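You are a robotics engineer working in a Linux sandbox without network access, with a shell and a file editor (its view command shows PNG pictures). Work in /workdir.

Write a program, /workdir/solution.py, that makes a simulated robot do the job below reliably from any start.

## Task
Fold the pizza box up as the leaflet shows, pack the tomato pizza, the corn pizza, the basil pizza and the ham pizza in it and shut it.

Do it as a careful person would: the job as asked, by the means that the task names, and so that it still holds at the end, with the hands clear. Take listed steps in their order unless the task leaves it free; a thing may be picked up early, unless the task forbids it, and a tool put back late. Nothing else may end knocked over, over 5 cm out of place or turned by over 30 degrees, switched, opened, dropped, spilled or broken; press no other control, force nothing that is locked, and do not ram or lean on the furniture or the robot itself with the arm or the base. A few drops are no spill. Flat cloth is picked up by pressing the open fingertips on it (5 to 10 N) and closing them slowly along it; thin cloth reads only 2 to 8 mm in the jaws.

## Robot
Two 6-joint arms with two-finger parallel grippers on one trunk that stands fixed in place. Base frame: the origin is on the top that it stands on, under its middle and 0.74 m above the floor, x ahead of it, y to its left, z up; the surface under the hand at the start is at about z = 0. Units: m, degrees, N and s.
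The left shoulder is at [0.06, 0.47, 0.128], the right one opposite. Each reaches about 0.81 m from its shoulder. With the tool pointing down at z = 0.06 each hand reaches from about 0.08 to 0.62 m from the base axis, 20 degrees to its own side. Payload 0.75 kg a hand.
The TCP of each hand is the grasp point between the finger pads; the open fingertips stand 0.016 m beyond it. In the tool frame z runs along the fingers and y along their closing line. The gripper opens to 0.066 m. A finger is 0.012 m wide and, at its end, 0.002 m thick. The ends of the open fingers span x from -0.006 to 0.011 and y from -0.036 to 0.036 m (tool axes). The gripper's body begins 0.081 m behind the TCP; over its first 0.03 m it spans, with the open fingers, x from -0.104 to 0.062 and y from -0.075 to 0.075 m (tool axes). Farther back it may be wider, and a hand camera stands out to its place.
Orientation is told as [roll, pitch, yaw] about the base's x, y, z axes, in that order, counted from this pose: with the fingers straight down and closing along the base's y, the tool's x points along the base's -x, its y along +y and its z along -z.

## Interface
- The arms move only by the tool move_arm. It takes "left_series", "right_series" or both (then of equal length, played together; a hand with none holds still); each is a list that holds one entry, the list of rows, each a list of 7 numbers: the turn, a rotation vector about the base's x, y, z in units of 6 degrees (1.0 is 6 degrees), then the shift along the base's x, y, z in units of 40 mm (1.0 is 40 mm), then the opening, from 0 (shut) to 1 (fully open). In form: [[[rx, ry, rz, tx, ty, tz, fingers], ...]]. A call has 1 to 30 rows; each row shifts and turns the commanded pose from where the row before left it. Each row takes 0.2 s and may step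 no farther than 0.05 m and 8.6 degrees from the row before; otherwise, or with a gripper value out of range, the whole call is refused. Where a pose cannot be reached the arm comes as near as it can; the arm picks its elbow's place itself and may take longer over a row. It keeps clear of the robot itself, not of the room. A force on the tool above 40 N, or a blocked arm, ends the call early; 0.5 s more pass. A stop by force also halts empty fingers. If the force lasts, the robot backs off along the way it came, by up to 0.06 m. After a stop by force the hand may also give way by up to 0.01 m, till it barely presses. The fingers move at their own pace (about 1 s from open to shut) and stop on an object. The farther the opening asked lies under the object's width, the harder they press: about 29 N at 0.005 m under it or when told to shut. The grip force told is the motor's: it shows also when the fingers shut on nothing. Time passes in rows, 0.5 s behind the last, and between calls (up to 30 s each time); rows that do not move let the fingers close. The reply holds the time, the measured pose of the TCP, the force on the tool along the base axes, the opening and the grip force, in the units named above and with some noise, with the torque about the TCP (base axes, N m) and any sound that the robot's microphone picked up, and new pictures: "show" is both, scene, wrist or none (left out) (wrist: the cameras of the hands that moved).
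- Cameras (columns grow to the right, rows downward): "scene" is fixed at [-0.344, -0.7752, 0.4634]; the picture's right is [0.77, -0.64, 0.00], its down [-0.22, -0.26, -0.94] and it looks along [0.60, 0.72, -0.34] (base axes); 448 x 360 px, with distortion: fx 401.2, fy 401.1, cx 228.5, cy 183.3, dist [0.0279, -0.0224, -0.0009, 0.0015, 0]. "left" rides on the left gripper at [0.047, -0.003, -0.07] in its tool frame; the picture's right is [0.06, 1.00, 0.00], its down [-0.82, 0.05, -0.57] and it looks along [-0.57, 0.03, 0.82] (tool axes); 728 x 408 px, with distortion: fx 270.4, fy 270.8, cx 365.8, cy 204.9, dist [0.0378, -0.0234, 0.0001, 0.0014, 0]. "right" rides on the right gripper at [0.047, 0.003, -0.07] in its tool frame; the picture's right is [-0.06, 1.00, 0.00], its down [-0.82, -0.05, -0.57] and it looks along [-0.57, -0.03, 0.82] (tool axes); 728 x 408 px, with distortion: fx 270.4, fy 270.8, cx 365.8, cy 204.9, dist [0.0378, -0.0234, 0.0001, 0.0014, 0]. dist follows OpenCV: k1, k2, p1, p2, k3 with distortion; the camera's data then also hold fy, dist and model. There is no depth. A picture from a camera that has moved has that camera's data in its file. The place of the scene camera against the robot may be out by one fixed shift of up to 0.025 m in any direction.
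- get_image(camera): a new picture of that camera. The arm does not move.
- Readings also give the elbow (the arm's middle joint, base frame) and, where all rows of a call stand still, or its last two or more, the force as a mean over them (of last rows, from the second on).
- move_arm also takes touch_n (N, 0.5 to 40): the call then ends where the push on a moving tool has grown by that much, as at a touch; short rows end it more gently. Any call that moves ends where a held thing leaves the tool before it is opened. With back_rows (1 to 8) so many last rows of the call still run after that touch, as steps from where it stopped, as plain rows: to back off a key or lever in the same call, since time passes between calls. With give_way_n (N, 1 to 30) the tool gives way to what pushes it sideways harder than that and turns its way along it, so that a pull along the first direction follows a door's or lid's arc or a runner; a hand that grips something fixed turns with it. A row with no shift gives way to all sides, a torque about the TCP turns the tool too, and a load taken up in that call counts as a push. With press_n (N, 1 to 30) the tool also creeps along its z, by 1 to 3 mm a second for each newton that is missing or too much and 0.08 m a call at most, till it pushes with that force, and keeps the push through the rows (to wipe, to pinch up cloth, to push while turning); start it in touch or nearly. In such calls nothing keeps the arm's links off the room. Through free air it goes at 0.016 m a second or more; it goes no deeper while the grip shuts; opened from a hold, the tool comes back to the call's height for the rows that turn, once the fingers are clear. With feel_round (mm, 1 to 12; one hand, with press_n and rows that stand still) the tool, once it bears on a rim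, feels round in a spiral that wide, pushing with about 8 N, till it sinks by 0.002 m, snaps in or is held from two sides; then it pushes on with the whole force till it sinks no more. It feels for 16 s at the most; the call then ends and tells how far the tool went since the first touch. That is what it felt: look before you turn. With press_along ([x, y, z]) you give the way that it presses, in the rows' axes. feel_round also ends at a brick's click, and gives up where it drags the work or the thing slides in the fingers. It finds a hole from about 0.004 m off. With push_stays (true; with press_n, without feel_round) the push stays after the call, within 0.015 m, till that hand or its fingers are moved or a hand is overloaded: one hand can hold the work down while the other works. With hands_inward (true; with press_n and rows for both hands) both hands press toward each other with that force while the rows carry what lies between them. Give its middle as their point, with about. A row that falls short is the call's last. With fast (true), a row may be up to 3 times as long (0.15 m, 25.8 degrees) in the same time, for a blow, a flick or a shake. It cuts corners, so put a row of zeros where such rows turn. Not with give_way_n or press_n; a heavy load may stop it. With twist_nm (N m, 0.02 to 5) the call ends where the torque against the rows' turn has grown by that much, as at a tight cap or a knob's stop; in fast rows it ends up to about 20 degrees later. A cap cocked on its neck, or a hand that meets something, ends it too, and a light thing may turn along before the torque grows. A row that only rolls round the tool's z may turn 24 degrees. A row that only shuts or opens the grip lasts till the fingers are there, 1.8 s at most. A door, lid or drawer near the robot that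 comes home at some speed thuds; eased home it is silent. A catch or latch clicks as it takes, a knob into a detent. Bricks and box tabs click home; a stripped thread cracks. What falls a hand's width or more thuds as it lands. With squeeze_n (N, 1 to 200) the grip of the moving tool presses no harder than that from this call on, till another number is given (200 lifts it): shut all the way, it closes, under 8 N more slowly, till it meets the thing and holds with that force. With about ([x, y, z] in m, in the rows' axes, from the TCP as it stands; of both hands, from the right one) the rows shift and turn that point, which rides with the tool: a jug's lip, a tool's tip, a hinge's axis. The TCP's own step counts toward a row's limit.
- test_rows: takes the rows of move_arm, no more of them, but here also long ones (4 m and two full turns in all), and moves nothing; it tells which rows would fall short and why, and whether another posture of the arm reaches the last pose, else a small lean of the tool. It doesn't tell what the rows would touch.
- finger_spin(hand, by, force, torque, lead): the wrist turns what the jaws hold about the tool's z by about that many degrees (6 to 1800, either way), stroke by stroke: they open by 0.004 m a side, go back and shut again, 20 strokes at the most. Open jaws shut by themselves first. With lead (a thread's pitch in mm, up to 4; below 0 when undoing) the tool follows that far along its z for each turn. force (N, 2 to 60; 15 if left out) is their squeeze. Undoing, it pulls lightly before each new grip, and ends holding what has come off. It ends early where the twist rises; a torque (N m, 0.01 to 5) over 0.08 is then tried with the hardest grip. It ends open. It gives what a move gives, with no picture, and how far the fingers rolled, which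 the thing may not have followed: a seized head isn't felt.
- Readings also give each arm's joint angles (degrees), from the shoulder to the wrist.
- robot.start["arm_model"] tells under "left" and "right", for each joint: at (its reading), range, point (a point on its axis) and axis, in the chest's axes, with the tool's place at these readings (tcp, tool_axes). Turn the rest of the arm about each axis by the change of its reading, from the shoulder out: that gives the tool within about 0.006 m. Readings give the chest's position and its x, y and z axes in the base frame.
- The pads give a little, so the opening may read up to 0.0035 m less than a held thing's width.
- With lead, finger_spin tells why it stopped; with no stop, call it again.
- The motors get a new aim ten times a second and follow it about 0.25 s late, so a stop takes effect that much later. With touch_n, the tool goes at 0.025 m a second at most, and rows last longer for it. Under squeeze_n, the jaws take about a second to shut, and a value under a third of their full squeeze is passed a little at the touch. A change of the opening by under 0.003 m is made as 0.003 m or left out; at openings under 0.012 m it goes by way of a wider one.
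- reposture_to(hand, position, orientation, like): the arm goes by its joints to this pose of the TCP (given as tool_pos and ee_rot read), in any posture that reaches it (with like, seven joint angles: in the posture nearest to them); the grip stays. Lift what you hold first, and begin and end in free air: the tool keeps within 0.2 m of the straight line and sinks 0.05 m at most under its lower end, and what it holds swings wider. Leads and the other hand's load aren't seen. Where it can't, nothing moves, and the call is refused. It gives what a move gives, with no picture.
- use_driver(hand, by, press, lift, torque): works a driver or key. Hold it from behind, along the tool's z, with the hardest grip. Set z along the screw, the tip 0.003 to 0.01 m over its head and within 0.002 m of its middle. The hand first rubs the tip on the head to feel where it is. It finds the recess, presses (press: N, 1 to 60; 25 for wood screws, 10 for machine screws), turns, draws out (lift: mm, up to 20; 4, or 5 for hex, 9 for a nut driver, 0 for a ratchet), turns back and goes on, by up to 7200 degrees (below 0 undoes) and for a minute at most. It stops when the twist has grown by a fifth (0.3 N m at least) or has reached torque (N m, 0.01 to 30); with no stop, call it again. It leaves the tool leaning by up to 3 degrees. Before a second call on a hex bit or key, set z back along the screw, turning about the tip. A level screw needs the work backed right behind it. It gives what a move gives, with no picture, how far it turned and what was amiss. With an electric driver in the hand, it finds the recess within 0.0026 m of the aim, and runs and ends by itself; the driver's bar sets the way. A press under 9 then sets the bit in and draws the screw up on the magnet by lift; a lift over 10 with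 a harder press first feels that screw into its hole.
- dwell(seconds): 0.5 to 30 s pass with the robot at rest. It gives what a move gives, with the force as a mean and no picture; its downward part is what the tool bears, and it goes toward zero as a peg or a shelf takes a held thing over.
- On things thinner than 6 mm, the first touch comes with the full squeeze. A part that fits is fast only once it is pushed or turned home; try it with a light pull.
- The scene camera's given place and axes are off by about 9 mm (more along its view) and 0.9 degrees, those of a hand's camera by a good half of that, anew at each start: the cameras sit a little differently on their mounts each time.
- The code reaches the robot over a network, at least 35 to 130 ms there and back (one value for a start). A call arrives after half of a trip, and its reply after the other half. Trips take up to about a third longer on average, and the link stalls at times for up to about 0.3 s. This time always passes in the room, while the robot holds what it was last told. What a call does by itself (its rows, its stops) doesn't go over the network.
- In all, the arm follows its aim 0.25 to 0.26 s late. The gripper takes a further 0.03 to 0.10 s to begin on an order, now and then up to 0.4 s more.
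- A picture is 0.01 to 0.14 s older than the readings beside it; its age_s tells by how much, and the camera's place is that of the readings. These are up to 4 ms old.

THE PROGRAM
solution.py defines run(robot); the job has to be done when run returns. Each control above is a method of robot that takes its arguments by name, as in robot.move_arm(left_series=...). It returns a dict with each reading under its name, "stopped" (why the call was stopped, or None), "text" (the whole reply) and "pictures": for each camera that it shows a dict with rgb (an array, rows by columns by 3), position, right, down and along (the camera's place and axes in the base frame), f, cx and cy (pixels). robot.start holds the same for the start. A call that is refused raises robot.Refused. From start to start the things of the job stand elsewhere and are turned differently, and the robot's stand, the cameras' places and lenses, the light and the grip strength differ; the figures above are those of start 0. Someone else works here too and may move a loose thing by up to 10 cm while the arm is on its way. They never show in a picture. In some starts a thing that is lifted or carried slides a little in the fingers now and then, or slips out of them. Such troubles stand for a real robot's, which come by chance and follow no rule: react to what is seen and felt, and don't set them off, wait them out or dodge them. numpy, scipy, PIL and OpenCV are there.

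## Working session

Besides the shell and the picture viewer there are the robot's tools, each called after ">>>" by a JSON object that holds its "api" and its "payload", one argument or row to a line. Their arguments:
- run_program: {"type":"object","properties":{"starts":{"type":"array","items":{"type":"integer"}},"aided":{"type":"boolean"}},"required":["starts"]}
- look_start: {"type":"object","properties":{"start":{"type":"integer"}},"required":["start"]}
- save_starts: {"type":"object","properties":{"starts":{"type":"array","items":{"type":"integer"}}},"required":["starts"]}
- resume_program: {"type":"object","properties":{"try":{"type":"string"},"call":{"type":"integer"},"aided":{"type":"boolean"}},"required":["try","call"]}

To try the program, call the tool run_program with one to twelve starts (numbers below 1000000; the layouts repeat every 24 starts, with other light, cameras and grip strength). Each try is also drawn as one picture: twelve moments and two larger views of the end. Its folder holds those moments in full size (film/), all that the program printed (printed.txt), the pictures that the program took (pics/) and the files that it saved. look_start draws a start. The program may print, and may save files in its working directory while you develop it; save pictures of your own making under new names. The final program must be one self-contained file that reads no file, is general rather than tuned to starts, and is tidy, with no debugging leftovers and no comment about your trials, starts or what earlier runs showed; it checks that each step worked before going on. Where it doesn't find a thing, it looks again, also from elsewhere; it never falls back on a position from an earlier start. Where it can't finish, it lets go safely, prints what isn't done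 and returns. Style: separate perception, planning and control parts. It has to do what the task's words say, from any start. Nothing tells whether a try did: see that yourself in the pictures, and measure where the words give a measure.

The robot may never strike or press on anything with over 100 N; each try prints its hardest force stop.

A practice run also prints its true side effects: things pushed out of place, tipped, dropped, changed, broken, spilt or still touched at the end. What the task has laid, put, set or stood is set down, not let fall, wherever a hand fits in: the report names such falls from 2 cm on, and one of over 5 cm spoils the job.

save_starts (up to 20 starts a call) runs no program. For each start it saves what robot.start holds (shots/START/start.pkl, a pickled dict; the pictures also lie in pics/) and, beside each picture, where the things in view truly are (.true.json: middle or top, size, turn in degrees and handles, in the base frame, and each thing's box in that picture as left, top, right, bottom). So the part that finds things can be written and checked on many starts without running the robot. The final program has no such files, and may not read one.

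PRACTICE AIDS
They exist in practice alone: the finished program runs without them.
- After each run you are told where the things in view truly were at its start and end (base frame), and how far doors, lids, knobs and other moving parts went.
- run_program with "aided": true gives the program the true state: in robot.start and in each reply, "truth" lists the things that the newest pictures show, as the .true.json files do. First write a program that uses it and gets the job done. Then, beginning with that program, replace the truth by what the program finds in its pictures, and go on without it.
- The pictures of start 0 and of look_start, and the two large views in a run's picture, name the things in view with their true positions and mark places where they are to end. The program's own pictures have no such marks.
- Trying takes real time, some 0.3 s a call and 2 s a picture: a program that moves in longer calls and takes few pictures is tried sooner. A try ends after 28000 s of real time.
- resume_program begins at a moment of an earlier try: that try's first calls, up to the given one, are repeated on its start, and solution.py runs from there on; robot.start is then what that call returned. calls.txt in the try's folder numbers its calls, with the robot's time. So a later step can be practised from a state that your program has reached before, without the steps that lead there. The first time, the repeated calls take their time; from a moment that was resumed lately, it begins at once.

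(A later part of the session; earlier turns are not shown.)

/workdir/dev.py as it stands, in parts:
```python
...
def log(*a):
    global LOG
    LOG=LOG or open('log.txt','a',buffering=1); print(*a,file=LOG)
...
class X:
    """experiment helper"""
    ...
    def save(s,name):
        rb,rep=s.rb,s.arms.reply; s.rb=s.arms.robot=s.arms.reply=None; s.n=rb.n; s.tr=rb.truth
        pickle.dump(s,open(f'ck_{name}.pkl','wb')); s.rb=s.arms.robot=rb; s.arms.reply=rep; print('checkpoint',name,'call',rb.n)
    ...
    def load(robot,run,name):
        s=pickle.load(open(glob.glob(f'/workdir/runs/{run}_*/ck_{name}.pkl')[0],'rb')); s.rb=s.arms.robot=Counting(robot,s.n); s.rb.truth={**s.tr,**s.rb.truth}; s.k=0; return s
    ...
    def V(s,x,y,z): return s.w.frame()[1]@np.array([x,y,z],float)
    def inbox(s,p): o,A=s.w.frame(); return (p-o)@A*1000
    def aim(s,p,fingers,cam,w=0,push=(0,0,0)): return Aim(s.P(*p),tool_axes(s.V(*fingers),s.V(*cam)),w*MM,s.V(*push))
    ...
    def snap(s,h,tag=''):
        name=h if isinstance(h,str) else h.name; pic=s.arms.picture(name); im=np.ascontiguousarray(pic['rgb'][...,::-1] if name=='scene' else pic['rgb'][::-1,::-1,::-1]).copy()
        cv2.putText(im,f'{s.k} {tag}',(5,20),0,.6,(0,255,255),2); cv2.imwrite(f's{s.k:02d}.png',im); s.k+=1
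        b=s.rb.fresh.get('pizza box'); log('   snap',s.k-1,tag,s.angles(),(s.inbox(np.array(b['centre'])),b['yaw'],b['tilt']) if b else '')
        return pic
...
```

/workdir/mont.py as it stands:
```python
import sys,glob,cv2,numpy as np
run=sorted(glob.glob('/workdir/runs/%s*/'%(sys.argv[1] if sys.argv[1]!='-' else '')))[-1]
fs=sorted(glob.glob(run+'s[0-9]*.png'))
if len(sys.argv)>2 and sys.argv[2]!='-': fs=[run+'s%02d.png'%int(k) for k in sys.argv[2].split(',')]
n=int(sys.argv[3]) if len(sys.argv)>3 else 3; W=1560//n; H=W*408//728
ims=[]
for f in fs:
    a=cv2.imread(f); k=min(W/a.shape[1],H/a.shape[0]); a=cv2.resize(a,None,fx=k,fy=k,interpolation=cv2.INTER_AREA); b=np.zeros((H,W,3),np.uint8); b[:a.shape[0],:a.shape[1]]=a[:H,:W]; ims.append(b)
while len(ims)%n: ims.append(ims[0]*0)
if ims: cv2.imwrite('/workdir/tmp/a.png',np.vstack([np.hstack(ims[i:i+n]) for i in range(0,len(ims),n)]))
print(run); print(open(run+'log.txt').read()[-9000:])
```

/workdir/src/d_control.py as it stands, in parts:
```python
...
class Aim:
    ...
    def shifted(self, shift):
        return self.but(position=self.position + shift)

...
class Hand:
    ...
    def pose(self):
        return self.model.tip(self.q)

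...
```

>>> {"api": "resume_program", "payload": {
  "try": "runs/010_start4",
  "call": 28,
  "aided": true
}}

```text
start 4: the program ran to its end; ended at 59 s after 23 calls; force stops 0; side effects: none; picture: runs/012_start4/film.png
truly, at the start (base frame, m): pizza box middle [0.194, 0.102, 0.002], turned -3.0 degrees; tomato pizza middle [0.113, -0.199, 0.021], turned -80.0 degrees; pizza box inside top [0.194, 0.103, 0.003], turned -3.0 degrees; corn pizza middle [0.125, -0.292, 0.021], turned 3.0 degrees; basil pizza middle [0.228, -0.28, 0.021], turned 99.0 degrees; ham pizza middle [0.216, -0.186, 0.021], turned -176.0 degrees; pizza box right lid wing middle [0.306, 0.329, 0.002], turned to 0.0 degrees (shut 90.0, open 0.0); pizza box lid flap middle [0.209, 0.437, 0.002], turned to 0.0 degrees (shut 90.0, open 0.0); pizza box lid middle [0.204, 0.33, 0.002], turned to 0.0 degrees (shut 90.0, open 0.0); pizza box right back ear middle [0.31, 0.213, 0.002], turned to 0.0 degrees (shut 90.0, open 0.0); wooden serving board middle [0.171, -0.239, 0.006], turned -83.0 degrees; pizza box back wall middle [0.199, 0.218, 0.002], turned to -0.0 degrees (shut 90.0, open 0.0); pizza box left lid wing middle [0.103, 0.338, 0.002], turned to 0.0 degrees (shut 90.0, open 0.0); pizza box right side middle [0.305, 0.097, 0.002], turned to 0.0 degrees (shut 90.0, open 0.0); pizza box left back ear middle [0.088, 0.223, 0.002], turned to 0.0 degrees (shut 90.0, open 0.0); pizza box inner wall middle [0.186, -0.071, 0.002], turned to 0.0 degrees (shut 90.0, open 0.0)
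truly, at the end (base frame, m): pizza box middle [0.173, 0.103, 0.002], turned -4.0 degrees; tomato pizza middle [0.113, -0.199, 0.021], turned -80.0 degrees; pizza box inside top [0.173, 0.104, 0.003], turned -4.0 degrees; corn pizza middle [0.125, -0.292, 0.021], turned 3.0 degrees; basil pizza middle [0.228, -0.28, 0.021], turned 99.0 degrees; ham pizza middle [0.216, -0.186, 0.021], turned -176.0 degrees; pizza box right side middle [0.284, 0.095, 0.002], turned to 0.9 degrees (shut 90.0, open 0.0); pizza box right back ear middle [0.292, 0.211, 0.002], turned to 0.0 degrees (shut 90.0, open 0.0); pizza box right front ear middle [0.276, -0.023, 0.002], turned to 0.0 degrees (shut 90.0, open 0.0); pizza box back wall middle [0.181, 0.219, 0.002], turned to -0.0 degrees (shut 90.0, open 0.0); pizza box front wall middle [0.165, -0.014, 0.002], turned to 0.1 degrees (shut 90.0, open 0.0); wooden serving board middle [0.171, -0.239, 0.006], turned -83.0 degrees; leaflet middle [0.433, -0.019, 0.133], turned -99.0 degrees; pizza box wall top middle [0.163, -0.042, 0.002], turned to -0.0 degrees (shut 90.0, open 0.0); pizza box right lid wing middle [0.291, 0.326, 0.002], turned to 0.0 degrees (shut 90.0, open 0.0); pizza box left side middle [0.062, 0.11, 0.002], turned to -0.0 degrees (shut 90.0, open 0.0)
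truly, parts that move: pizza box right lid wing turns from 90 (shut) to 0 (open) degrees: 0 at the start, 0 to 0 on the way, 0 at the end; pizza box lid flap turns from 90 (shut) to 0 (open) degrees: 0 at the start, 0 to 0 on the way, 0 at the end; pizza box lid turns from 90 (shut) to 0 (open) degrees: 0 at the start, 0 to 0 on the way, 0 at the end; pizza box right back ear turns from 90 (shut) to 0 (open) degrees: 0 at the start, 0 to 0 on the way, 0 at the end; pizza box back wall turns from 90 (shut) to 0 (open) degrees: -0 at the start, -0 to -0 on the way, -0 at the end; pizza box left lid wing turns from 90 (shut) to 0 (open) degrees: 0 at the start, 0 to 0 on the way, 0 at the end; pizza box right side turns from 90 (shut) to 0 (open) degrees: 0 at the start, 0 to 0.9 on the way, 0.9 at the end; pizza box left back ear turns from 90 (shut) to 0 (open) degrees: 0 at the start, 0 to 0 on the way, 0 at the end
checkpoint down call 35
```

```bash
cd /workdir; python3 mont.py - - 3
```

```text
/workdir/runs/012_start4/
[75.1 20.8 39.1][141.   20.7  35.7] call 32 L tip [108.1  20.7  37.4] err [ 0.1  0.7 -1.1] [ 0.2  0.3 -0.1] w 66.0 force [-1.   0.4 -0.4]
[75.  22.   9.3][140.9  22.3   6.3] call 33 L tip [108.   22.2   7.8] err [-0.   2.2  4.3] [-0.   0.   0.2] w 66.0 force [ 1.1 -1.3 -0.2]
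[73.4 23.6  5.7][139.3  23.9   2.4] call 34 L tip [106.4  23.8   4. ] err [-1.6  3.8  0.5] [0.4 0.3 0.2] w 66.0 force [ 1.  -1.   0.9]
   snap 0 down {} (array([-1.2,  1.8,  2. ]), -3.0, 0)
[77.7 24.   5. ][134.9  24.2   2.1] call 36 L tip [106.3  24.1   3.5] err [-1.7  4.1  0. ] [0.5 0.3 0.1] w 57.3 force [ 0.2 -0.2  2.7]
   snap 1 sq {} (array([-2.2,  1.7,  2. ]), -3.0, 0)
[72.4 21.3  5. ][124.9  21.    6.4] call 38 L tip [98.6 21.1  5.7] err [-5.   1.1 -0.3] [ 0.6  0.4 -0.2] w 52.5 force [ 1.6 -2.6 -0.3]
   snap 2 2 {'right side': 1} (array([-12.2,   0.2,   2. ]), -3.0, 0)
[71.8 21.4  4.9][120.1  21.5   9.7] call 40 L tip [95.9 21.5  7.3] err [-5.2  1.5 -0.4] [0.5 0.4 0.2] w 48.6 force [ 2.  -2.5 -0.8]
   snap 3 6 {'right side': 1} (array([-12.2,   0.2,   2. ]), -3.0, 0)
[72.7 22.   5.1][114.1  22.   13.7] call 42 L tip [93.4 22.   9.4] err [-5.4  2.  -0.7] [0.7 0.3 0.1] w 42.3 force [ 1.5 -2.9 -0.3]
   snap 4 12 {'right side': 1} (array([-12.2,   0.2,   2. ]), -4.0, 0)
[72.9 21.4  5.4][107.1  21.5  17.5] call 44 L tip [90.  21.4 11.4] err [-4.9  1.4 -0.8] [0.3 0.4 0.2] w 36.3 force [ 1.5 -2.9 -0.2]
   snap 5 20 {'right side': 1} (array([-12.2,   0.2,   2. ]), -4.0, 0)
[73.4 21.9  5.7][99.7 22.  20.7] call 46 L tip [86.6 21.9 13.2] err [-4.2  1.9 -0.8] [0.1 0.3 0.1] w 30.3 force [ 0.6 -2.1 -1.6]
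   snap 6 30 {'right side': 1} (array([-12.2,   0.2,   2. ]), -4.0, 0)
[63.6 21.1  5.3][119.5  21.7  38.7] call 48 L tip [91.6 21.4 22. ] err [0.9 1.4 7.9] [-0.7 -0.8  0.2] w 65.1 force [3.1 1.2 6. ]
   snap 7 open {'right side': 1} (array([-20.2,   0.8,   2. ]), -4.0, 0)
   snap 8 free {'right side': 1} (array([-22.3,   1.8,   2. ]), -4.0, 0)
```

View /workdir/tmp/a.png

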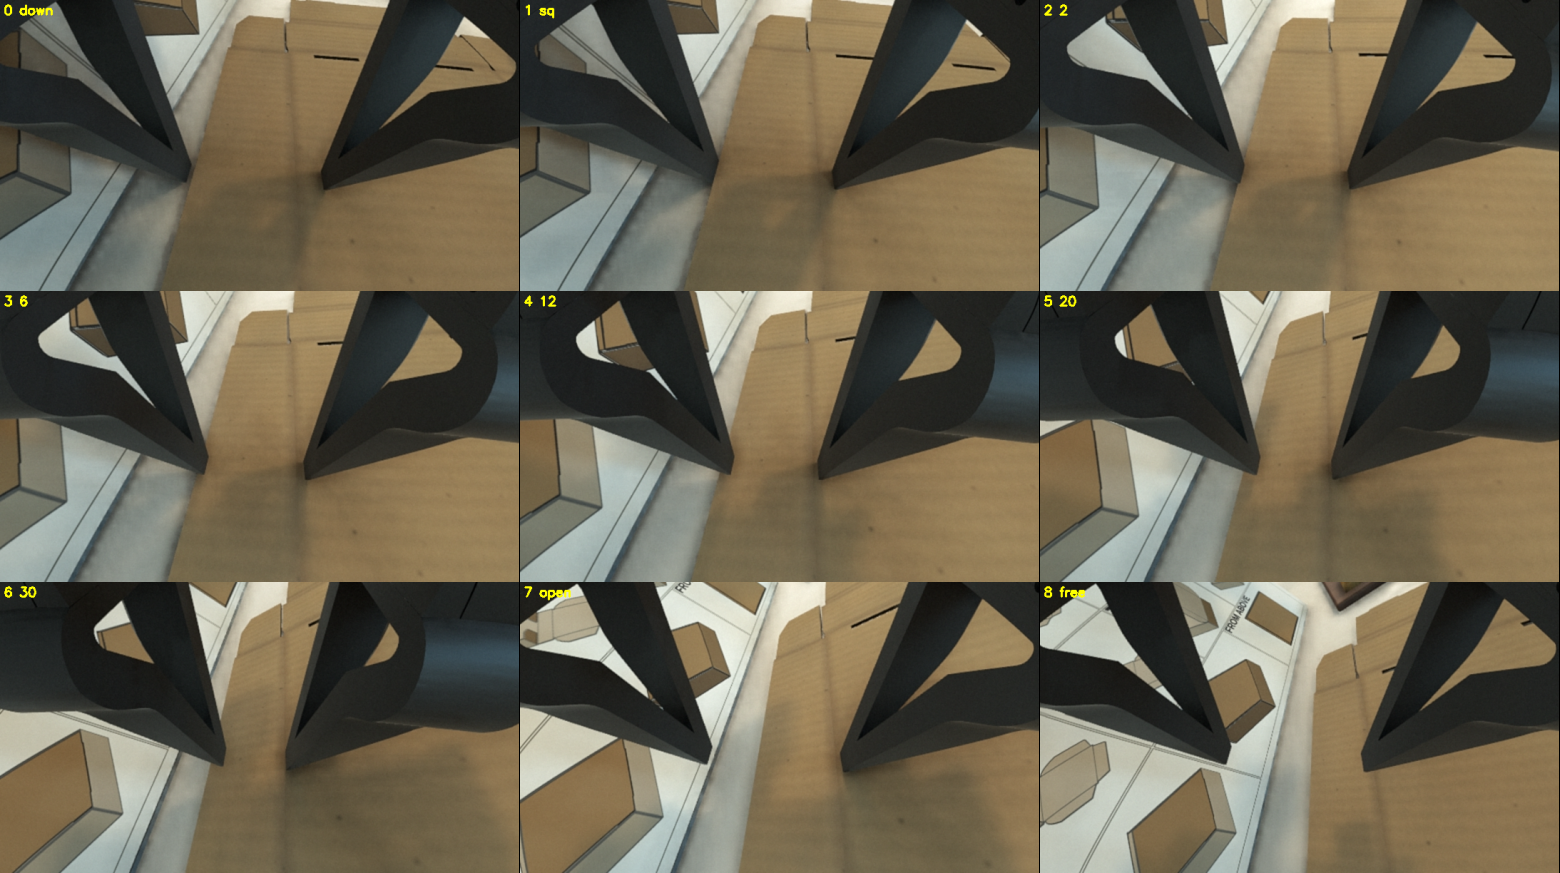

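```bash
cd /workdir; cat > solution.py <<'E'
import sys; sys.path.insert(0,'/workdir')
from dev import *
def run(robot):
    x=X.load(robot,'012','down'); A=x.arms; F,L=x.F,x.L
    def at(p,roll,w,cmd=None,push=(0,0,0)):
        r=np.radians(roll); a=x.aim(p,(np.sin(r),0,-np.cos(r)),(0,1,0),w if cmd is None else cmd,push)
        return a.shifted(x.V(np.cos(r),0,np.sin(r))*w/2*MM)
    def rep(t=''):
        p,R=L.pose(); s=R[:,1]*np.sign(R[:,1]@x.V(1,0,0))*L.opening/2
        x.rep(L,t+str(x.inbox(p-s))+str(x.inbox(p+s))+str(A.reply[L.name+'_finger_force']))
    P=(0,0,-16)
    A.go(L,at((75,20,5),-2.,66,push=P)); rep(); x.snap(L,'down')
    A.go(L,at((75,20,5),-2.,62,cmd=57,push=P),squeeze_n=8); rep(); x.snap(L,'sq')
    for roll in (0,2,5,9,14,20):
        A.go(L,at((75,20,5),roll,L.opening*1000,cmd=L.opening*1000-3.5,push=P),degrees=1,squeeze_n=8); rep(); x.snap(L,str(roll))
    A.go(L,L.aim.but(push=[0,0,0]).shifted(UP*.05)); x.snap(L,'free')
E
```

```text
(no output)
```

>>> {"api": "resume_program", "payload": {
  "try": "runs/012_start4",
  "call": 35,
  "aided": true
}}

```text
start 4: the program ran to its end; ended at 61 s after 18 calls; force stops 0; side effects: none; picture: runs/013_start4/film.png
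truly, at the start (base frame, m): pizza box middle [0.194, 0.102, 0.002], turned -3.0 degrees; tomato pizza middle [0.113, -0.199, 0.021], turned -80.0 degrees; pizza box inside top [0.194, 0.103, 0.003], turned -3.0 degrees; corn pizza middle [0.125, -0.292, 0.021], turned 3.0 degrees; basil pizza middle [0.228, -0.28, 0.021], turned 99.0 degrees; ham pizza middle [0.216, -0.186, 0.021], turned -176.0 degrees; pizza box right lid wing middle [0.306, 0.329, 0.002], turned to 0.0 degrees (shut 90.0, open 0.0); pizza box lid flap middle [0.209, 0.437, 0.002], turned to 0.0 degrees (shut 90.0, open 0.0); pizza box lid middle [0.204, 0.33, 0.002], turned to 0.0 degrees (shut 90.0, open 0.0); pizza box right back ear middle [0.31, 0.213, 0.002], turned to 0.0 degrees (shut 90.0, open 0.0); wooden serving board middle [0.171, -0.239, 0.006], turned -83.0 degrees; pizza box back wall middle [0.199, 0.218, 0.002], turned to -0.0 degrees (shut 90.0, open 0.0); pizza box left lid wing middle [0.103, 0.338, 0.002], turned to 0.0 degrees (shut 90.0, open 0.0); pizza box right side middle [0.305, 0.097, 0.002], turned to 0.0 degrees (shut 90.0, open 0.0); pizza box left back ear middle [0.088, 0.223, 0.002], turned to 0.0 degrees (shut 90.0, open 0.0); pizza box inner wall middle [0.186, -0.071, 0.002], turned to 0.0 degrees (shut 90.0, open 0.0)
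truly, at the end (base frame, m): pizza box middle [0.19, 0.101, 0.002], turned -1.0 degrees; tomato pizza middle [0.113, -0.199, 0.021], turned -80.0 degrees; pizza box inside top [0.19, 0.102, 0.003], turned -1.0 degrees; corn pizza middle [0.125, -0.292, 0.021], turned 3.0 degrees; basil pizza middle [0.228, -0.28, 0.021], turned 99.0 degrees; ham pizza middle [0.216, -0.186, 0.021], turned -176.0 degrees; pizza box right side middle [0.301, 0.098, 0.005], turned to 7.8 degrees (shut 90.0, open 0.0); pizza box right back ear middle [0.304, 0.214, 0.005], turned to 0.0 degrees (shut 90.0, open 0.0); pizza box right front ear middle [0.298, -0.019, 0.005], turned to -0.0 degrees (shut 90.0, open 0.0); pizza box back wall middle [0.193, 0.217, 0.002], turned to 0.0 degrees (shut 90.0, open 0.0); pizza box front wall middle [0.187, -0.016, 0.002], turned to 0.1 degrees (shut 90.0, open 0.0); leaflet middle [0.433, -0.019, 0.133], turned -99.0 degrees; wooden serving board middle [0.171, -0.239, 0.006], turned -83.0 degrees; pizza box wall top middle [0.186, -0.044, 0.002], turned to -0.0 degrees (shut 90.0, open 0.0); pizza box left side middle [0.078, 0.103, 0.002], turned to 0.0 degrees (shut 90.0, open 0.0); pizza box inner wall middle [0.186, -0.072, 0.002], turned to -0.0 degrees (shut 90.0, open 0.0)
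truly, parts that move: pizza box right lid wing turns from 90 (shut) to 0 (open) degrees: 0 at the start, 0 to 0 on the way, 0 at the end; pizza box lid flap turns from 90 (shut) to 0 (open) degrees: 0 at the start, 0 to 0 on the way, 0 at the end; pizza box lid turns from 90 (shut) to 0 (open) degrees: 0 at the start, 0 to 0 on the way, 0 at the end; pizza box right back ear turns from 90 (shut) to 0 (open) degrees: 0 at the start, 0 to 0 on the way, 0 at the end; pizza box back wall turns from 90 (shut) to 0 (open) degrees: -0 at the start, -0 to -0 on the way, 0 at the end; pizza box left lid wing turns from 90 (shut) to 0 (open) degrees: 0 at the start, 0 to 0 on the way, 0 at the end; pizza box right side turns from 90 (shut) to 0 (open) degrees: 0 at the start, 0 to 26 on the way, 7.8 at the end; pizza box left back ear turns from 90 (shut) to 0 (open) degrees: 0 at the start, 0 to 0 on the way, 0 at the end
```

```bash
cd /workdir; python3 mont.py - - 3
```

```text
/workdir/runs/013_start4/
[73.6 23.7  4.9][139.2  24.2   2.2]0.0 call 36 L tip [106.4  24.    3.6] err [-1.6  4.  -0.3] [0.4 0.3 0.4] w 65.7 force [2.7 0.4 9. ]
   snap 0 down {} (array([-1.2,  1.8,  2. ]), -3.0, 0)
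[73.5 23.8  4.7][135.9  24.3   2. ]7.2 call 38 L tip [104.7  24.    3.4] err [-1.3  4.  -0.6] [0.6 0.4 0.5] w 62.4 force [ 4.3 -1.1  6.8]
   snap 1 sq {} (array([-1.2,  1.8,  2. ]), -3.0, 0)
[73.4 23.9  4.6][135.8  24.5   4.1]7.0 call 40 L tip [104.6  24.2   4.4] err [-1.6  4.2 -0.6] [0.6 0.5 0.5] w 62.4 force [ 3.8 -0.1  9.4]
   snap 2 0 {'right side': 2} (array([-1.2,  1.8,  2. ]), -3.0, 0)
[73.5 23.9  4.9][135.6  24.5   6.4]6.7 call 42 L tip [104.5  24.2   5.6] err [-1.7  4.2 -0.5] [0.4 0.6 0.6] w 62.1 force [ 4.6 -2.8  8.9]
   snap 3 2 {'right side': 5} (array([-1.2,  1.8,  2. ]), -2.0, 0)
[72.3 23.8  4.9][134.3  24.9   9.3]5.8 call 44 L tip [103.3  24.4   7.1] err [-2.6  4.4 -0.6] [0.6 0.9 1. ] w 62.1 force [ 3.4 -0.9  8.4]
   snap 4 5 {'right side': 8} (array([-2.2,  0.7,  2. ]), -2.0, 0)
[72.1 24.   4.8][133.3  25.1  13.3]4.9 call 46 L tip [102.7  24.6   9. ] err [-3.   4.6 -0.8] [0.2 1.1 1.1] w 61.8 force [ 4.7 -2.2  8.5]
   snap 5 9 {'right side': 13} (array([-2.2,  0.7,  2. ]), -2.0, 0)
[70.9 24.2  5.1][130.6  25.8  18.6]8.4 call 48 L tip [100.7  25.   11.9] err [-4.2  5.  -0.6] [0.2 1.2 1.6] w 61.2 force [ 5.3 -1.7  9.1]
   snap 6 14 {'right side': 19} (array([-3.2,  0.7,  2. ]), -2.0, 0)
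[71.1 23.9  5. ][128.   25.8  23.9]6.7 call 50 L tip [99.6 24.9 14.4] err [-4.2  4.9 -1. ] [-0.1  1.5  1.9] w 60.0 force [ 3.6 -0.9 10.3]
   snap 7 20 {'right side': 26} (array([-3.2,  0.7,  2. ]), -1.0, 0)
   snap 8 free {'right side': 8} (array([-5.2,  0.6,  2. ]), -1.0, 0)
```

View /workdir/tmp/a.png

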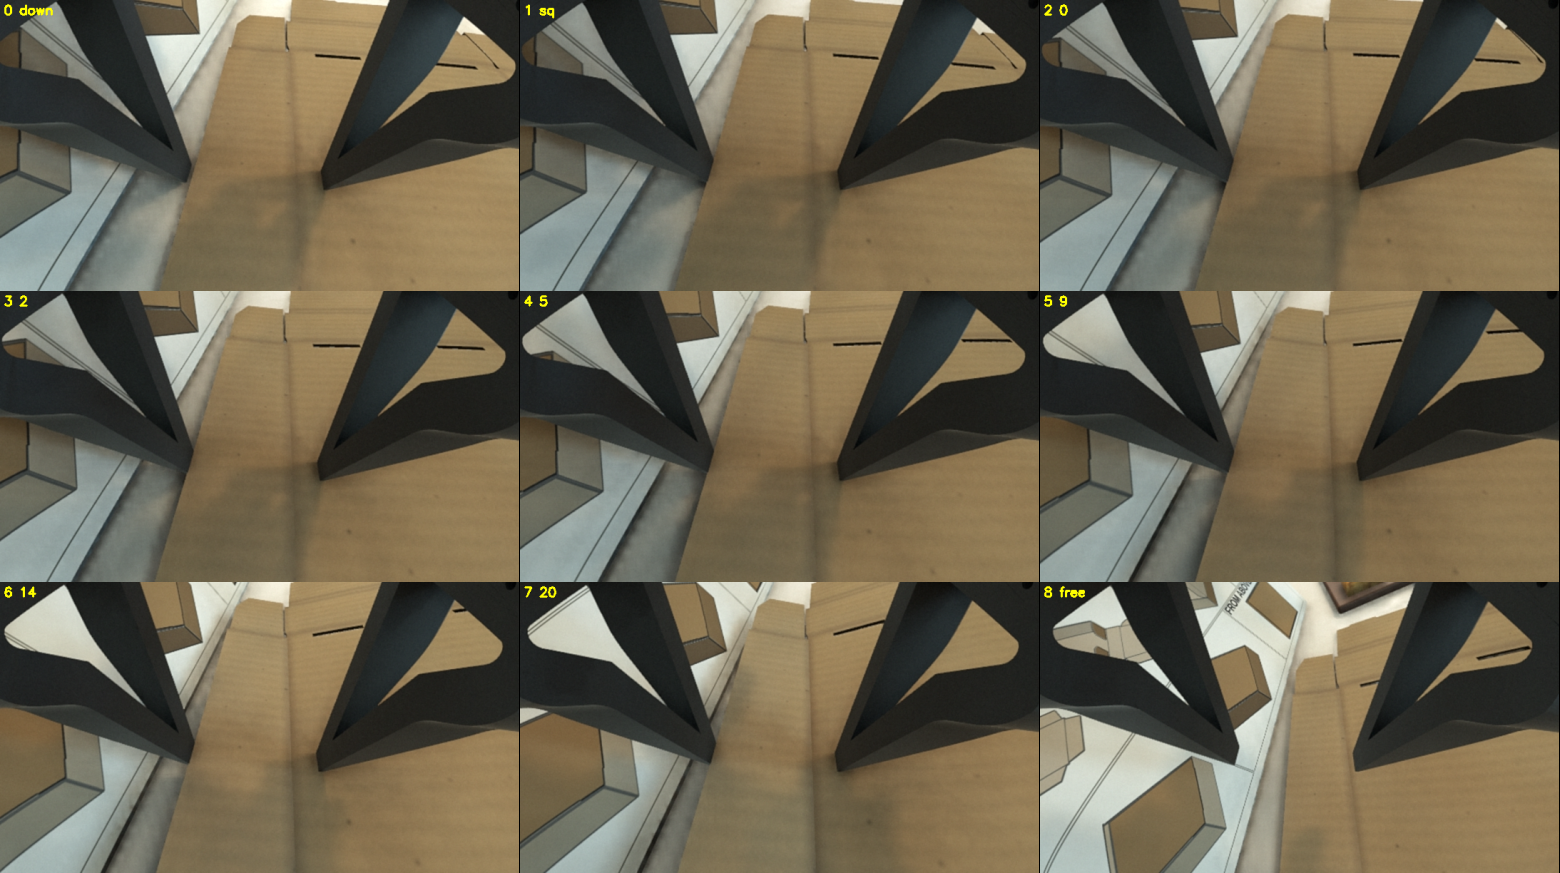

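```bash
cd /workdir; cat > solution.py <<'E'
import sys; sys.path.insert(0,'/workdir')
from dev import *
def run(robot):
    x=X.load(robot,'012','down'); A=x.arms; F,L=x.F,x.L
    P=(0,0,-16); p0=(75,20,5)
    def at(roll,w,cmd=None,push=P,p=p0):
        r=np.radians(roll); a=x.aim(p,(np.sin(r),0,-np.cos(r)),(0,1,0),w if cmd is None else cmd,push)
        return a.shifted(x.V(np.cos(r),0,np.sin(r))*w/2*MM)
    def rep(t=''):
        p,R=L.pose(); s=R[:,1]*np.sign(R[:,1]@x.V(1,0,0))*L.opening/2
        x.rep(L,t+str(x.inbox(p-s))+str(x.inbox(p+s))+str(A.reply[L.name+'_finger_force'])); x.snap(L,t)
    A.go(L,at(-2.,66))
    A.go(L,at(-2.,62,cmd=0),squeeze_n=7); rep('sq')
    A.go(L,*[at(r,w,0) for r,w in ((5,62),(20,60),(36,57))],degrees=3,squeeze_n=7); rep('36')
    A.go(L,at(36,66)); rep('open')
    A.go(L,at(-1,66),degrees=5)
    A.go(L,at(-1,60,0),squeeze_n=7); rep('sq2'); w=L.opening*1000
    A.go(L,*[at(r,ww,0) for r,ww in ((5,w),(20,w-5),(36,w-10))],degrees=3,squeeze_n=7); rep('36')
    A.go(L,at(36,L.opening*1000+10)); rep('open')
    A.go(L,at(0,60),degrees=5); x.save('two')
    A.go(L,at(0,45),squeeze_n=7); rep('c45')
    A.go(L,at(0,30),squeeze_n=7); rep('c30')
    A.go(L,at(0,16),squeeze_n=7); rep('c16')
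    A.go(L,at(25,14),squeeze_n=7); rep('over')
    A.go(L,at(0,30)); rep('rel')
E
```

```text
(no output)
```

>>> {"api": "resume_program", "payload": {
  "try": "runs/012_start4",
  "call": 35,
  "aided": true
}}

```text
start 4: the program ran to its end; ended at 88 s after 25 calls; force stops 0; side effects: pizza box right side is still touched; picture: runs/014_start4/film.png
truly, at the start (base frame, m): pizza box middle [0.194, 0.102, 0.002], turned -3.0 degrees; tomato pizza middle [0.113, -0.199, 0.021], turned -80.0 degrees; pizza box inside top [0.194, 0.103, 0.003], turned -3.0 degrees; corn pizza middle [0.125, -0.292, 0.021], turned 3.0 degrees; basil pizza middle [0.228, -0.28, 0.021], turned 99.0 degrees; ham pizza middle [0.216, -0.186, 0.021], turned -176.0 degrees; pizza box right lid wing middle [0.306, 0.329, 0.002], turned to 0.0 degrees (shut 90.0, open 0.0); pizza box lid flap middle [0.209, 0.437, 0.002], turned to 0.0 degrees (shut 90.0, open 0.0); pizza box lid middle [0.204, 0.33, 0.002], turned to 0.0 degrees (shut 90.0, open 0.0); pizza box right back ear middle [0.31, 0.213, 0.002], turned to 0.0 degrees (shut 90.0, open 0.0); wooden serving board middle [0.171, -0.239, 0.006], turned -83.0 degrees; pizza box back wall middle [0.199, 0.218, 0.002], turned to -0.0 degrees (shut 90.0, open 0.0); pizza box left lid wing middle [0.103, 0.338, 0.002], turned to 0.0 degrees (shut 90.0, open 0.0); pizza box right side middle [0.305, 0.097, 0.002], turned to 0.0 degrees (shut 90.0, open 0.0); pizza box left back ear middle [0.088, 0.223, 0.002], turned to 0.0 degrees (shut 90.0, open 0.0); pizza box inner wall middle [0.186, -0.071, 0.002], turned to 0.0 degrees (shut 90.0, open 0.0)
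truly, at the end (base frame, m): pizza box middle [0.156, 0.103, 0.002], turned -1.0 degrees; tomato pizza middle [0.113, -0.199, 0.021], turned -80.0 degrees; pizza box inside top [0.156, 0.104, 0.003], turned -1.0 degrees; corn pizza middle [0.125, -0.292, 0.021], turned 3.0 degrees; basil pizza middle [0.228, -0.28, 0.021], turned 99.0 degrees; ham pizza middle [0.216, -0.186, 0.021], turned -176.0 degrees; pizza box right side middle [0.267, 0.1, 0.002], turned to 0.0 degrees (shut 90.0, open 0.0); pizza box right back ear middle [0.27, 0.216, 0.002], turned to 0.1 degrees (shut 90.0, open 0.0); pizza box right front ear middle [0.264, -0.017, 0.002], turned to 0.1 degrees (shut 90.0, open 0.0); pizza box back wall middle [0.159, 0.219, 0.002], turned to 0.0 degrees (shut 90.0, open 0.0); pizza box front wall middle [0.153, -0.014, 0.002], turned to 0.0 degrees (shut 90.0, open 0.0); wooden serving board middle [0.171, -0.239, 0.006], turned -83.0 degrees; pizza box wall top middle [0.152, -0.042, 0.002], turned to 0.0 degrees (shut 90.0, open 0.0); leaflet middle [0.433, -0.019, 0.133], turned -99.0 degrees; pizza box right lid wing middle [0.263, 0.332, 0.002], turned to 0.0 degrees (shut 90.0, open 0.0); pizza box inner wall middle [0.151, -0.07, 0.002], turned to 0.0 degrees (shut 90.0, open 0.0)
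truly, parts that move: pizza box right lid wing turns from 90 (shut) to 0 (open) degrees: 0 at the start, 0 to 0 on the way, 0 at the end; pizza box lid flap turns from 90 (shut) to 0 (open) degrees: 0 at the start, 0 to 0 on the way, 0 at the end; pizza box lid turns from 90 (shut) to 0 (open) degrees: 0 at the start, 0 to 0 on the way, 0 at the end; pizza box right back ear turns from 90 (shut) to 0 (open) degrees: 0 at the start, 0 to 0.1 on the way, 0.1 at the end; pizza box back wall turns from 90 (shut) to 0 (open) degrees: -0 at the start, -0 to 0.1 on the way, 0 at the end; pizza box left lid wing turns from 90 (shut) to 0 (open) degrees: 0 at the start, 0 to 0 on the way, 0 at the end; pizza box right side turns from 90 (shut) to 0 (open) degrees: 0 at the start, -0.1 to 1.2 on the way, 0 at the end; pizza box left back ear turns from 90 (shut) to 0 (open) degrees: 0 at the start, 0 to 0 on the way, 0 at the end
checkpoint two call 50
```

```bash
cd /workdir; python3 mont.py - - 4
```

```text
/workdir/runs/014_start4/
sq[73.2 24.   4.6][135.2  24.6   2.1]6.3 call 37 L tip [104.2  24.3   3.3] err [-1.8  4.3 -0.6] [0.5 0.3 0.5] w 62.1 force [ 3.6 -0.9  7.5]
   snap 0 sq {} (array([-2.2,  1.7,  2. ]), -3.0, 0)
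36[73.2 24.   5.5][94.5 24.9 19.6]0.0 call 39 L tip [83.8 24.4 12.6] err [-14.2   4.4  -9.2] [-0.7  2.5  2. ] w 25.5 force [ 0.  -0.3  4.2]
   snap 1 36 {} (array([-0.1, -0.2,  2. ]), -1.0, 0)
open[73.9 24.8  5.2][127.1  28.4  41.5]0.0 call 41 L tip [100.5  26.6  23.4] err [-1.2  6.6 -1. ] [-1.3  1.7  3.1] w 64.5 force [4.1 2.3 9.1]
   snap 2 open {} (array([-1.1, -0.2,  2. ]), -1.0, 0)
sq2[73.7 23.7  4.7][134.3  24.5   2.8]7.5 call 44 L tip [104.   24.1   3.8] err [-1.   4.1 -0.7] [0.5 0.8 0.7] w 60.6 force [ 3.6 -0.8  9.2]
   snap 3 sq2 {} (array([-2.1, -0.3,  2. ]), -1.0, 0)
36[72.8 23.7  5.4][89.8 24.4 16.6]0.1 call 46 L tip [81.3 24.  11. ] err [-14.2   4.   -8.9] [-0.6  2.5  1.7] w 20.4 force [-0.4 -1.6  6.9]
   snap 4 36 {'right side': 1} (array([-1. , -2.2,  2. ]), 0.0, 0)
open[74.  24.3  5.2][97.7 25.4 21.5]0.0 call 48 L tip [85.8 24.8 13.3] err [-1.5  4.8 -0.6] [-0.7  1.4  2.1] w 28.8 force [ 3.1  1.7 18.3]
   snap 5 open {'right side': 1} (array([-0. , -2.2,  2. ]), 0.0, 0)
c45[73.9 23.4  5. ][124.   24.3   4.9]1.8 call 51 L tip [99.  23.8  4.9] err [ 1.5  3.8 -0.1] [0.2 0.1 1. ] w 50.1 force [ 5.6 -0.9  6.3]
   snap 6 c45 {} (array([-10.1,  -1.7,   2. ]), 0.0, 0)
c30[72.4 23.4  4.7][112.3  24.1   4.6]2.0 call 53 L tip [92.3 23.7  4.6] err [ 2.3  3.7 -0.4] [0.2 0.2 1. ] w 39.9 force [ 5.4 -0.6  6.3]
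   snap 7 c30 {} (array([-21.1,  -1.2,   2. ]), -1.0, 0)
c16[71.4 23.9  4.7][94.2 24.3  4.7]2.1 call 55 L tip [82.8 24.1  4.7] err [-0.2  4.1 -0.3] [0.3 0.2 1. ] w 22.8 force [ 3.7 -2.2  6.7]
   snap 8 c16 {} (array([-35.2,   0.1,   1. ]), -1.0, 0)
over[71.  23.7  5. ][82.6 24.2 10. ]0.1 call 57 L tip [76.8 24.   7.5] err [-4.5  4.  -0.5] [-0.6  1.4  2.3] w 12.6 force [ 2.8 -1.  10.9]
   snap 9 over {} (array([-38.2,  -0. ,   2. ]), -1.0, 0)
rel[70.5 23.2  4.9][100.5  23.4   4.5]0.1 call 59 L tip [85.5 23.3  4.7] err [-4.5  3.3 -0.3] [0.5 0.7 0.4] w 30.0 force [-2.2  3.5 12.9]
   snap 10 rel {} (array([-39.2,   0.9,   2. ]), -1.0, 0)
```

View /workdir/tmp/a.png

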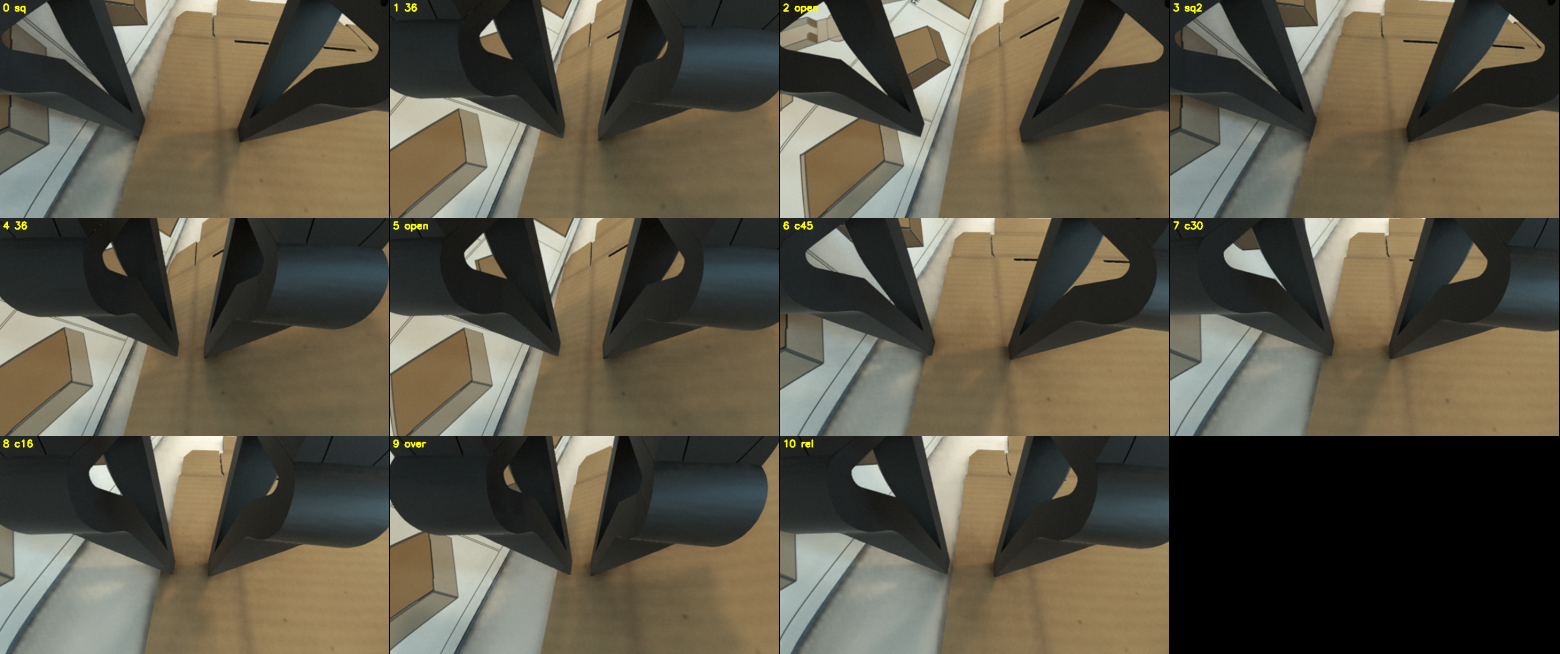

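```bash
cd /workdir; python3 -c "import mujoco" 2>&1 | tail -1; cat > solution.py <<'E'
import sys; sys.path.insert(0,'/workdir')
from dev import *
def run(robot):
    x=X.load(robot,'012','down'); A=x.arms; F,L=x.F,x.L
    P=(0,0,-26); p0=(75,22,5)
    def at(roll,w,under=0,push=P,p=p0):
        r=np.radians(roll); a=x.aim(p,(np.sin(r),0,-np.cos(r)),(0,1,0),w-under,push)
        return a.shifted(x.V(np.cos(r),0,np.sin(r))*w/2*MM)
    def rep(t=''):
        p,R=L.pose(); s=R[:,1]*np.sign(R[:,1]@x.V(1,0,0))*L.opening/2
        x.rep(L,t+str(x.inbox(p-s))+str(x.inbox(p+s))+str(A.reply[L.name+'_finger_force'])); x.snap(L,t)
    A.go(L,at(-2.5,66))
    A.go(L,at(-2.5,62,5),squeeze_n=10); rep('sq'); w0=L.opening*1000; d=w0-50
    W=lambda r,t0=0: d*np.cos(np.radians(r))+50*np.cos(np.radians(t0)+np.arcsin(d*np.sin(np.radians(r))/50))
    A.go(L,at(6,W(6),5),degrees=1); rep('6')
    A.go(L,*[at(r,W(r),5) for r in (20,36)],degrees=3); rep('36')
    A.go(L,at(36,66)); rep('open')
    A.go(L,at(-1,66),degrees=5); x.save('one')
    A.go(L,at(-1,W(0,28),6)); rep('sq2'); t0=np.degrees(np.arccos(min(1,(L.opening*1000-d)/50))); log(t0)
    A.go(L,*[at(r,W(r,t0),6) for r in (10,20,30,36)],degrees=3); rep('36')
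    A.go(L,at(36,L.opening*1000+15)); rep('open')
    A.go(L,at(0,60),degrees=5); x.save('two')
    A.go(L,at(0,40)); rep('c40')
    A.go(L,at(0,28)); rep('c28')
    A.go(L,at(0,16)); rep('c16')
    A.go(L,at(25,14)); rep('over')
    A.go(L,at(0,30)); rep('rel')
E
```

```text
(no output)
```

>>> {"api": "resume_program", "payload": {
  "try": "runs/012_start4",
  "call": 35,
  "aided": true
}}

```text
start 4: the program ran to its end; ended at 76 s after 27 calls; force stops 0; side effects: pizza box is still touched; pizza box right side is still touched; picture: runs/015_start4/film.png
truly, at the start (base frame, m): pizza box middle [0.194, 0.102, 0.002], turned -3.0 degrees; tomato pizza middle [0.113, -0.199, 0.021], turned -80.0 degrees; pizza box inside top [0.194, 0.103, 0.003], turned -3.0 degrees; corn pizza middle [0.125, -0.292, 0.021], turned 3.0 degrees; basil pizza middle [0.228, -0.28, 0.021], turned 99.0 degrees; ham pizza middle [0.216, -0.186, 0.021], turned -176.0 degrees; pizza box right lid wing middle [0.306, 0.329, 0.002], turned to 0.0 degrees (shut 90.0, open 0.0); pizza box lid flap middle [0.209, 0.437, 0.002], turned to 0.0 degrees (shut 90.0, open 0.0); pizza box lid middle [0.204, 0.33, 0.002], turned to 0.0 degrees (shut 90.0, open 0.0); pizza box right back ear middle [0.31, 0.213, 0.002], turned to 0.0 degrees (shut 90.0, open 0.0); wooden serving board middle [0.171, -0.239, 0.006], turned -83.0 degrees; pizza box back wall middle [0.199, 0.218, 0.002], turned to -0.0 degrees (shut 90.0, open 0.0); pizza box left lid wing middle [0.103, 0.338, 0.002], turned to 0.0 degrees (shut 90.0, open 0.0); pizza box right side middle [0.305, 0.097, 0.002], turned to 0.0 degrees (shut 90.0, open 0.0); pizza box left back ear middle [0.088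, 0.223, 0.002], turned to 0.0 degrees (shut 90.0, open 0.0); pizza box inner wall middle [0.186, -0.071, 0.002], turned to 0.0 degrees (shut 90.0, open 0.0)
truly, at the end (base frame, m): pizza box middle [0.175, 0.102, 0.002], turned 2.0 degrees; tomato pizza middle [0.113, -0.199, 0.021], turned -80.0 degrees; pizza box inside top [0.175, 0.103, 0.003], turned 2.0 degrees; corn pizza middle [0.125, -0.292, 0.021], turned 3.0 degrees; basil pizza middle [0.228, -0.28, 0.021], turned 99.0 degrees; ham pizza middle [0.216, -0.186, 0.021], turned -176.0 degrees; pizza box right side middle [0.283, 0.106, 0.015], turned to 33.4 degrees (shut 90.0, open 0.0); pizza box right back ear middle [0.278, 0.222, 0.015], turned to 0.0 degrees (shut 90.0, open 0.0); pizza box right front ear middle [0.287, -0.012, 0.015], turned to 0.0 degrees (shut 90.0, open 0.0); pizza box back wall middle [0.171, 0.218, 0.002], turned to 0.2 degrees (shut 90.0, open 0.0); pizza box front wall middle [0.179, -0.015, 0.002], turned to 0.3 degrees (shut 90.0, open 0.0); pizza box wall top middle [0.18, -0.043, 0.002], turned to -0.0 degrees (shut 90.0, open 0.0); wooden serving board middle [0.171, -0.239, 0.006], turned -83.0 degrees; leaflet middle [0.433, -0.019, 0.133], turned -99.0 degrees; pizza box right lid wing middle [0.268, 0.337, 0.002], turned to 0.0 degrees (shut 90.0, open 0.0); pizza box inner wall middle [0.181, -0.071, 0.002], turned to -0.0 degrees (shut 90.0, open 0.0)
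truly, parts that move: pizza box right lid wing turns from 90 (shut) to 0 (open) degrees: 0 at the start, 0 to 0 on the way, 0 at the end; pizza box lid flap turns from 90 (shut) to 0 (open) degrees: 0 at the start, 0 to 0 on the way, 0 at the end; pizza box lid turns from 90 (shut) to 0 (open) degrees: 0 at the start, 0 to 0 on the way, 0 at the end; pizza box right back ear turns from 90 (shut) to 0 (open) degrees: 0 at the start, 0 to 0 on the way, 0 at the end; pizza box back wall turns from 90 (shut) to 0 (open) degrees: -0 at the start, -0 to 0.2 on the way, 0.2 at the end; pizza box left lid wing turns from 90 (shut) to 0 (open) degrees: 0 at the start, 0 to 0 on the way, 0 at the end; pizza box right side turns from 90 (shut) to 0 (open) degrees: 0 at the start, 0 to 56.7 on the way, 33.4 at the end; pizza box left back ear turns from 90 (shut) to 0 (open) degrees: 0 at the start, 0 to 0 on the way, 0 at the end
checkpoint one call 45
checkpoint two call 52
```

```bash
cd /workdir; python3 mont.py - - 4
```

```text
/workdir/runs/015_start4/
sq[75.4 24.   4.7][137.4  24.5   2. ]7.0 call 37 L tip [106.4  24.2   3.3] err [ 0.4  2.2 -0.3] [-0.   0.   0.4] w 62.1 force [ 5.1 -3.3 14.1]
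   snap 0 sq {} (array([0.8, 1.9, 2. ]), -2.0, 0)
6[72.9 24.6  4.7][134.4  26.1   9.9]8.4 call 39 L tip [103.6  25.4   7.3] err [-2.2  3.4 -0.9] [-0.3  1.2  1.4] w 61.8 force [ 6.7 -3.6 15. ]
   snap 1 6 {'right side': 9} (array([-1.2,  0.8,  2. ]), -1.0, 0)
36[68.9 24.8  5.2][113.2  29.2  33.6]0.1 call 41 L tip [91.  27.  19.4] err [-7.9  5.  -3. ] [-2.5  3.4  4.1] w 52.8 force [ 2.   2.  24.5]
   snap 2 36 {'right side': 12} (array([-4.1, -1.4,  2. ]), 0.0, 0)
open[68.7 24.7  5. ][122.   29.8  39.4]0.0 call 43 L tip [95.4 27.2 22.2] err [-6.3  5.2 -2.2] [-2.2  3.1  4.1] w 63.6 force [ 1.2  3.9 22.7]
   snap 3 open {'right side': 12} (array([-4.1, -1.4,  2. ]), 0.0, 0)
sq2[70.2 24.   4.7][130.1  25.1   2.8]9.2 call 46 L tip [100.1  24.6   3.7] err [-3.   2.6 -0.8] [-0.2  0.8  1.1] w 60.0 force [ 4.4 -1.2 16.1]
   snap 4 sq2 {'right side': 13} (array([-4.1, -1.4,  2. ]), 0.0, 0)
16.664571373819136
36[70.7 22.5  5.5][113.5  26.2  33.5]9.3 call 48 L tip [92.1 24.3 19.5] err [-5.2  2.3 -1.7] [-2.5  2.8  3.4] w 51.3 force [ 7.1 -1.9 22.1]
   snap 5 36 {'right side': 55} (array([-6. , -2.5,  2. ]), 1.0, 0)
open[70.4 22.3  5.3][123.5  27.5  39.9]0.0 call 50 L tip [97.  24.9 22.6] err [-4.8  2.9 -1.9] [-2.7  2.9  3.7] w 63.6 force [ 5.2 -1.4 20. ]
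   snap 6 open {'right side': 25} (array([-6. , -2.5,  2. ]), 1.0, 0)
c40[69.4 23.   4.8][121.3  24.4   4.4]9.1 call 53 L tip [95.4 23.7  4.6] err [ 0.4  1.7 -0.4] [-0.2  0.4  1.6] w 51.9 force [ 6.9 -3.5 14.4]
   snap 7 c40 {'right side': 26} (array([-8.1, -1.6,  2. ]), 1.0, 0)
c28[65.4 25.3  4.7][115.7  26.8   4.4]8.8 call 55 L tip [90.6 26.   4.6] err [ 1.6  4.  -0.4] [-0.1  0.4  1.7] w 50.4 force [ 6.4 -3.4 13.2]
   snap 8 c28 {'right side': 27} (array([-13.2,   0.2,   2. ]), 1.0, 0)
c16[61.3 26.8  4.7][109.8  28.3   4.6]9.4 call 57 L tip [85.6 27.6  4.6] err [ 2.6  5.6 -0.4] [-0.2  0.2  1.8] w 48.6 force [ 8.4 -2.1 15.1]
   snap 9 c16 {'right side': 28} (array([-18.3,   1.9,   2. ]), 1.0, 0)
over[58.8 26.5  4.8][100.   29.5  22.7]8.8 call 59 L tip [79.4 28.  13.8] err [-1.9  6.   5.8] [-1.5  1.6  3.5] w 45.0 force [ 2.8  3.1 33.3]
   snap 10 over {'right side': 57} (array([-20.2,   0.8,   2. ]), 2.0, 0)
rel[59.9 25.6  4.8][105.2  26.7   3.8]10.8 call 61 L tip [82.5 26.2  4.3] err [-7.5  4.2 -0.7] [0.7 1.3 1.4] w 45.3 force [-3.7  6.8 24.5]
   snap 11 rel {'right side': 33} (array([-20.2,   0.8,   2. ]), 2.0, 0)
```

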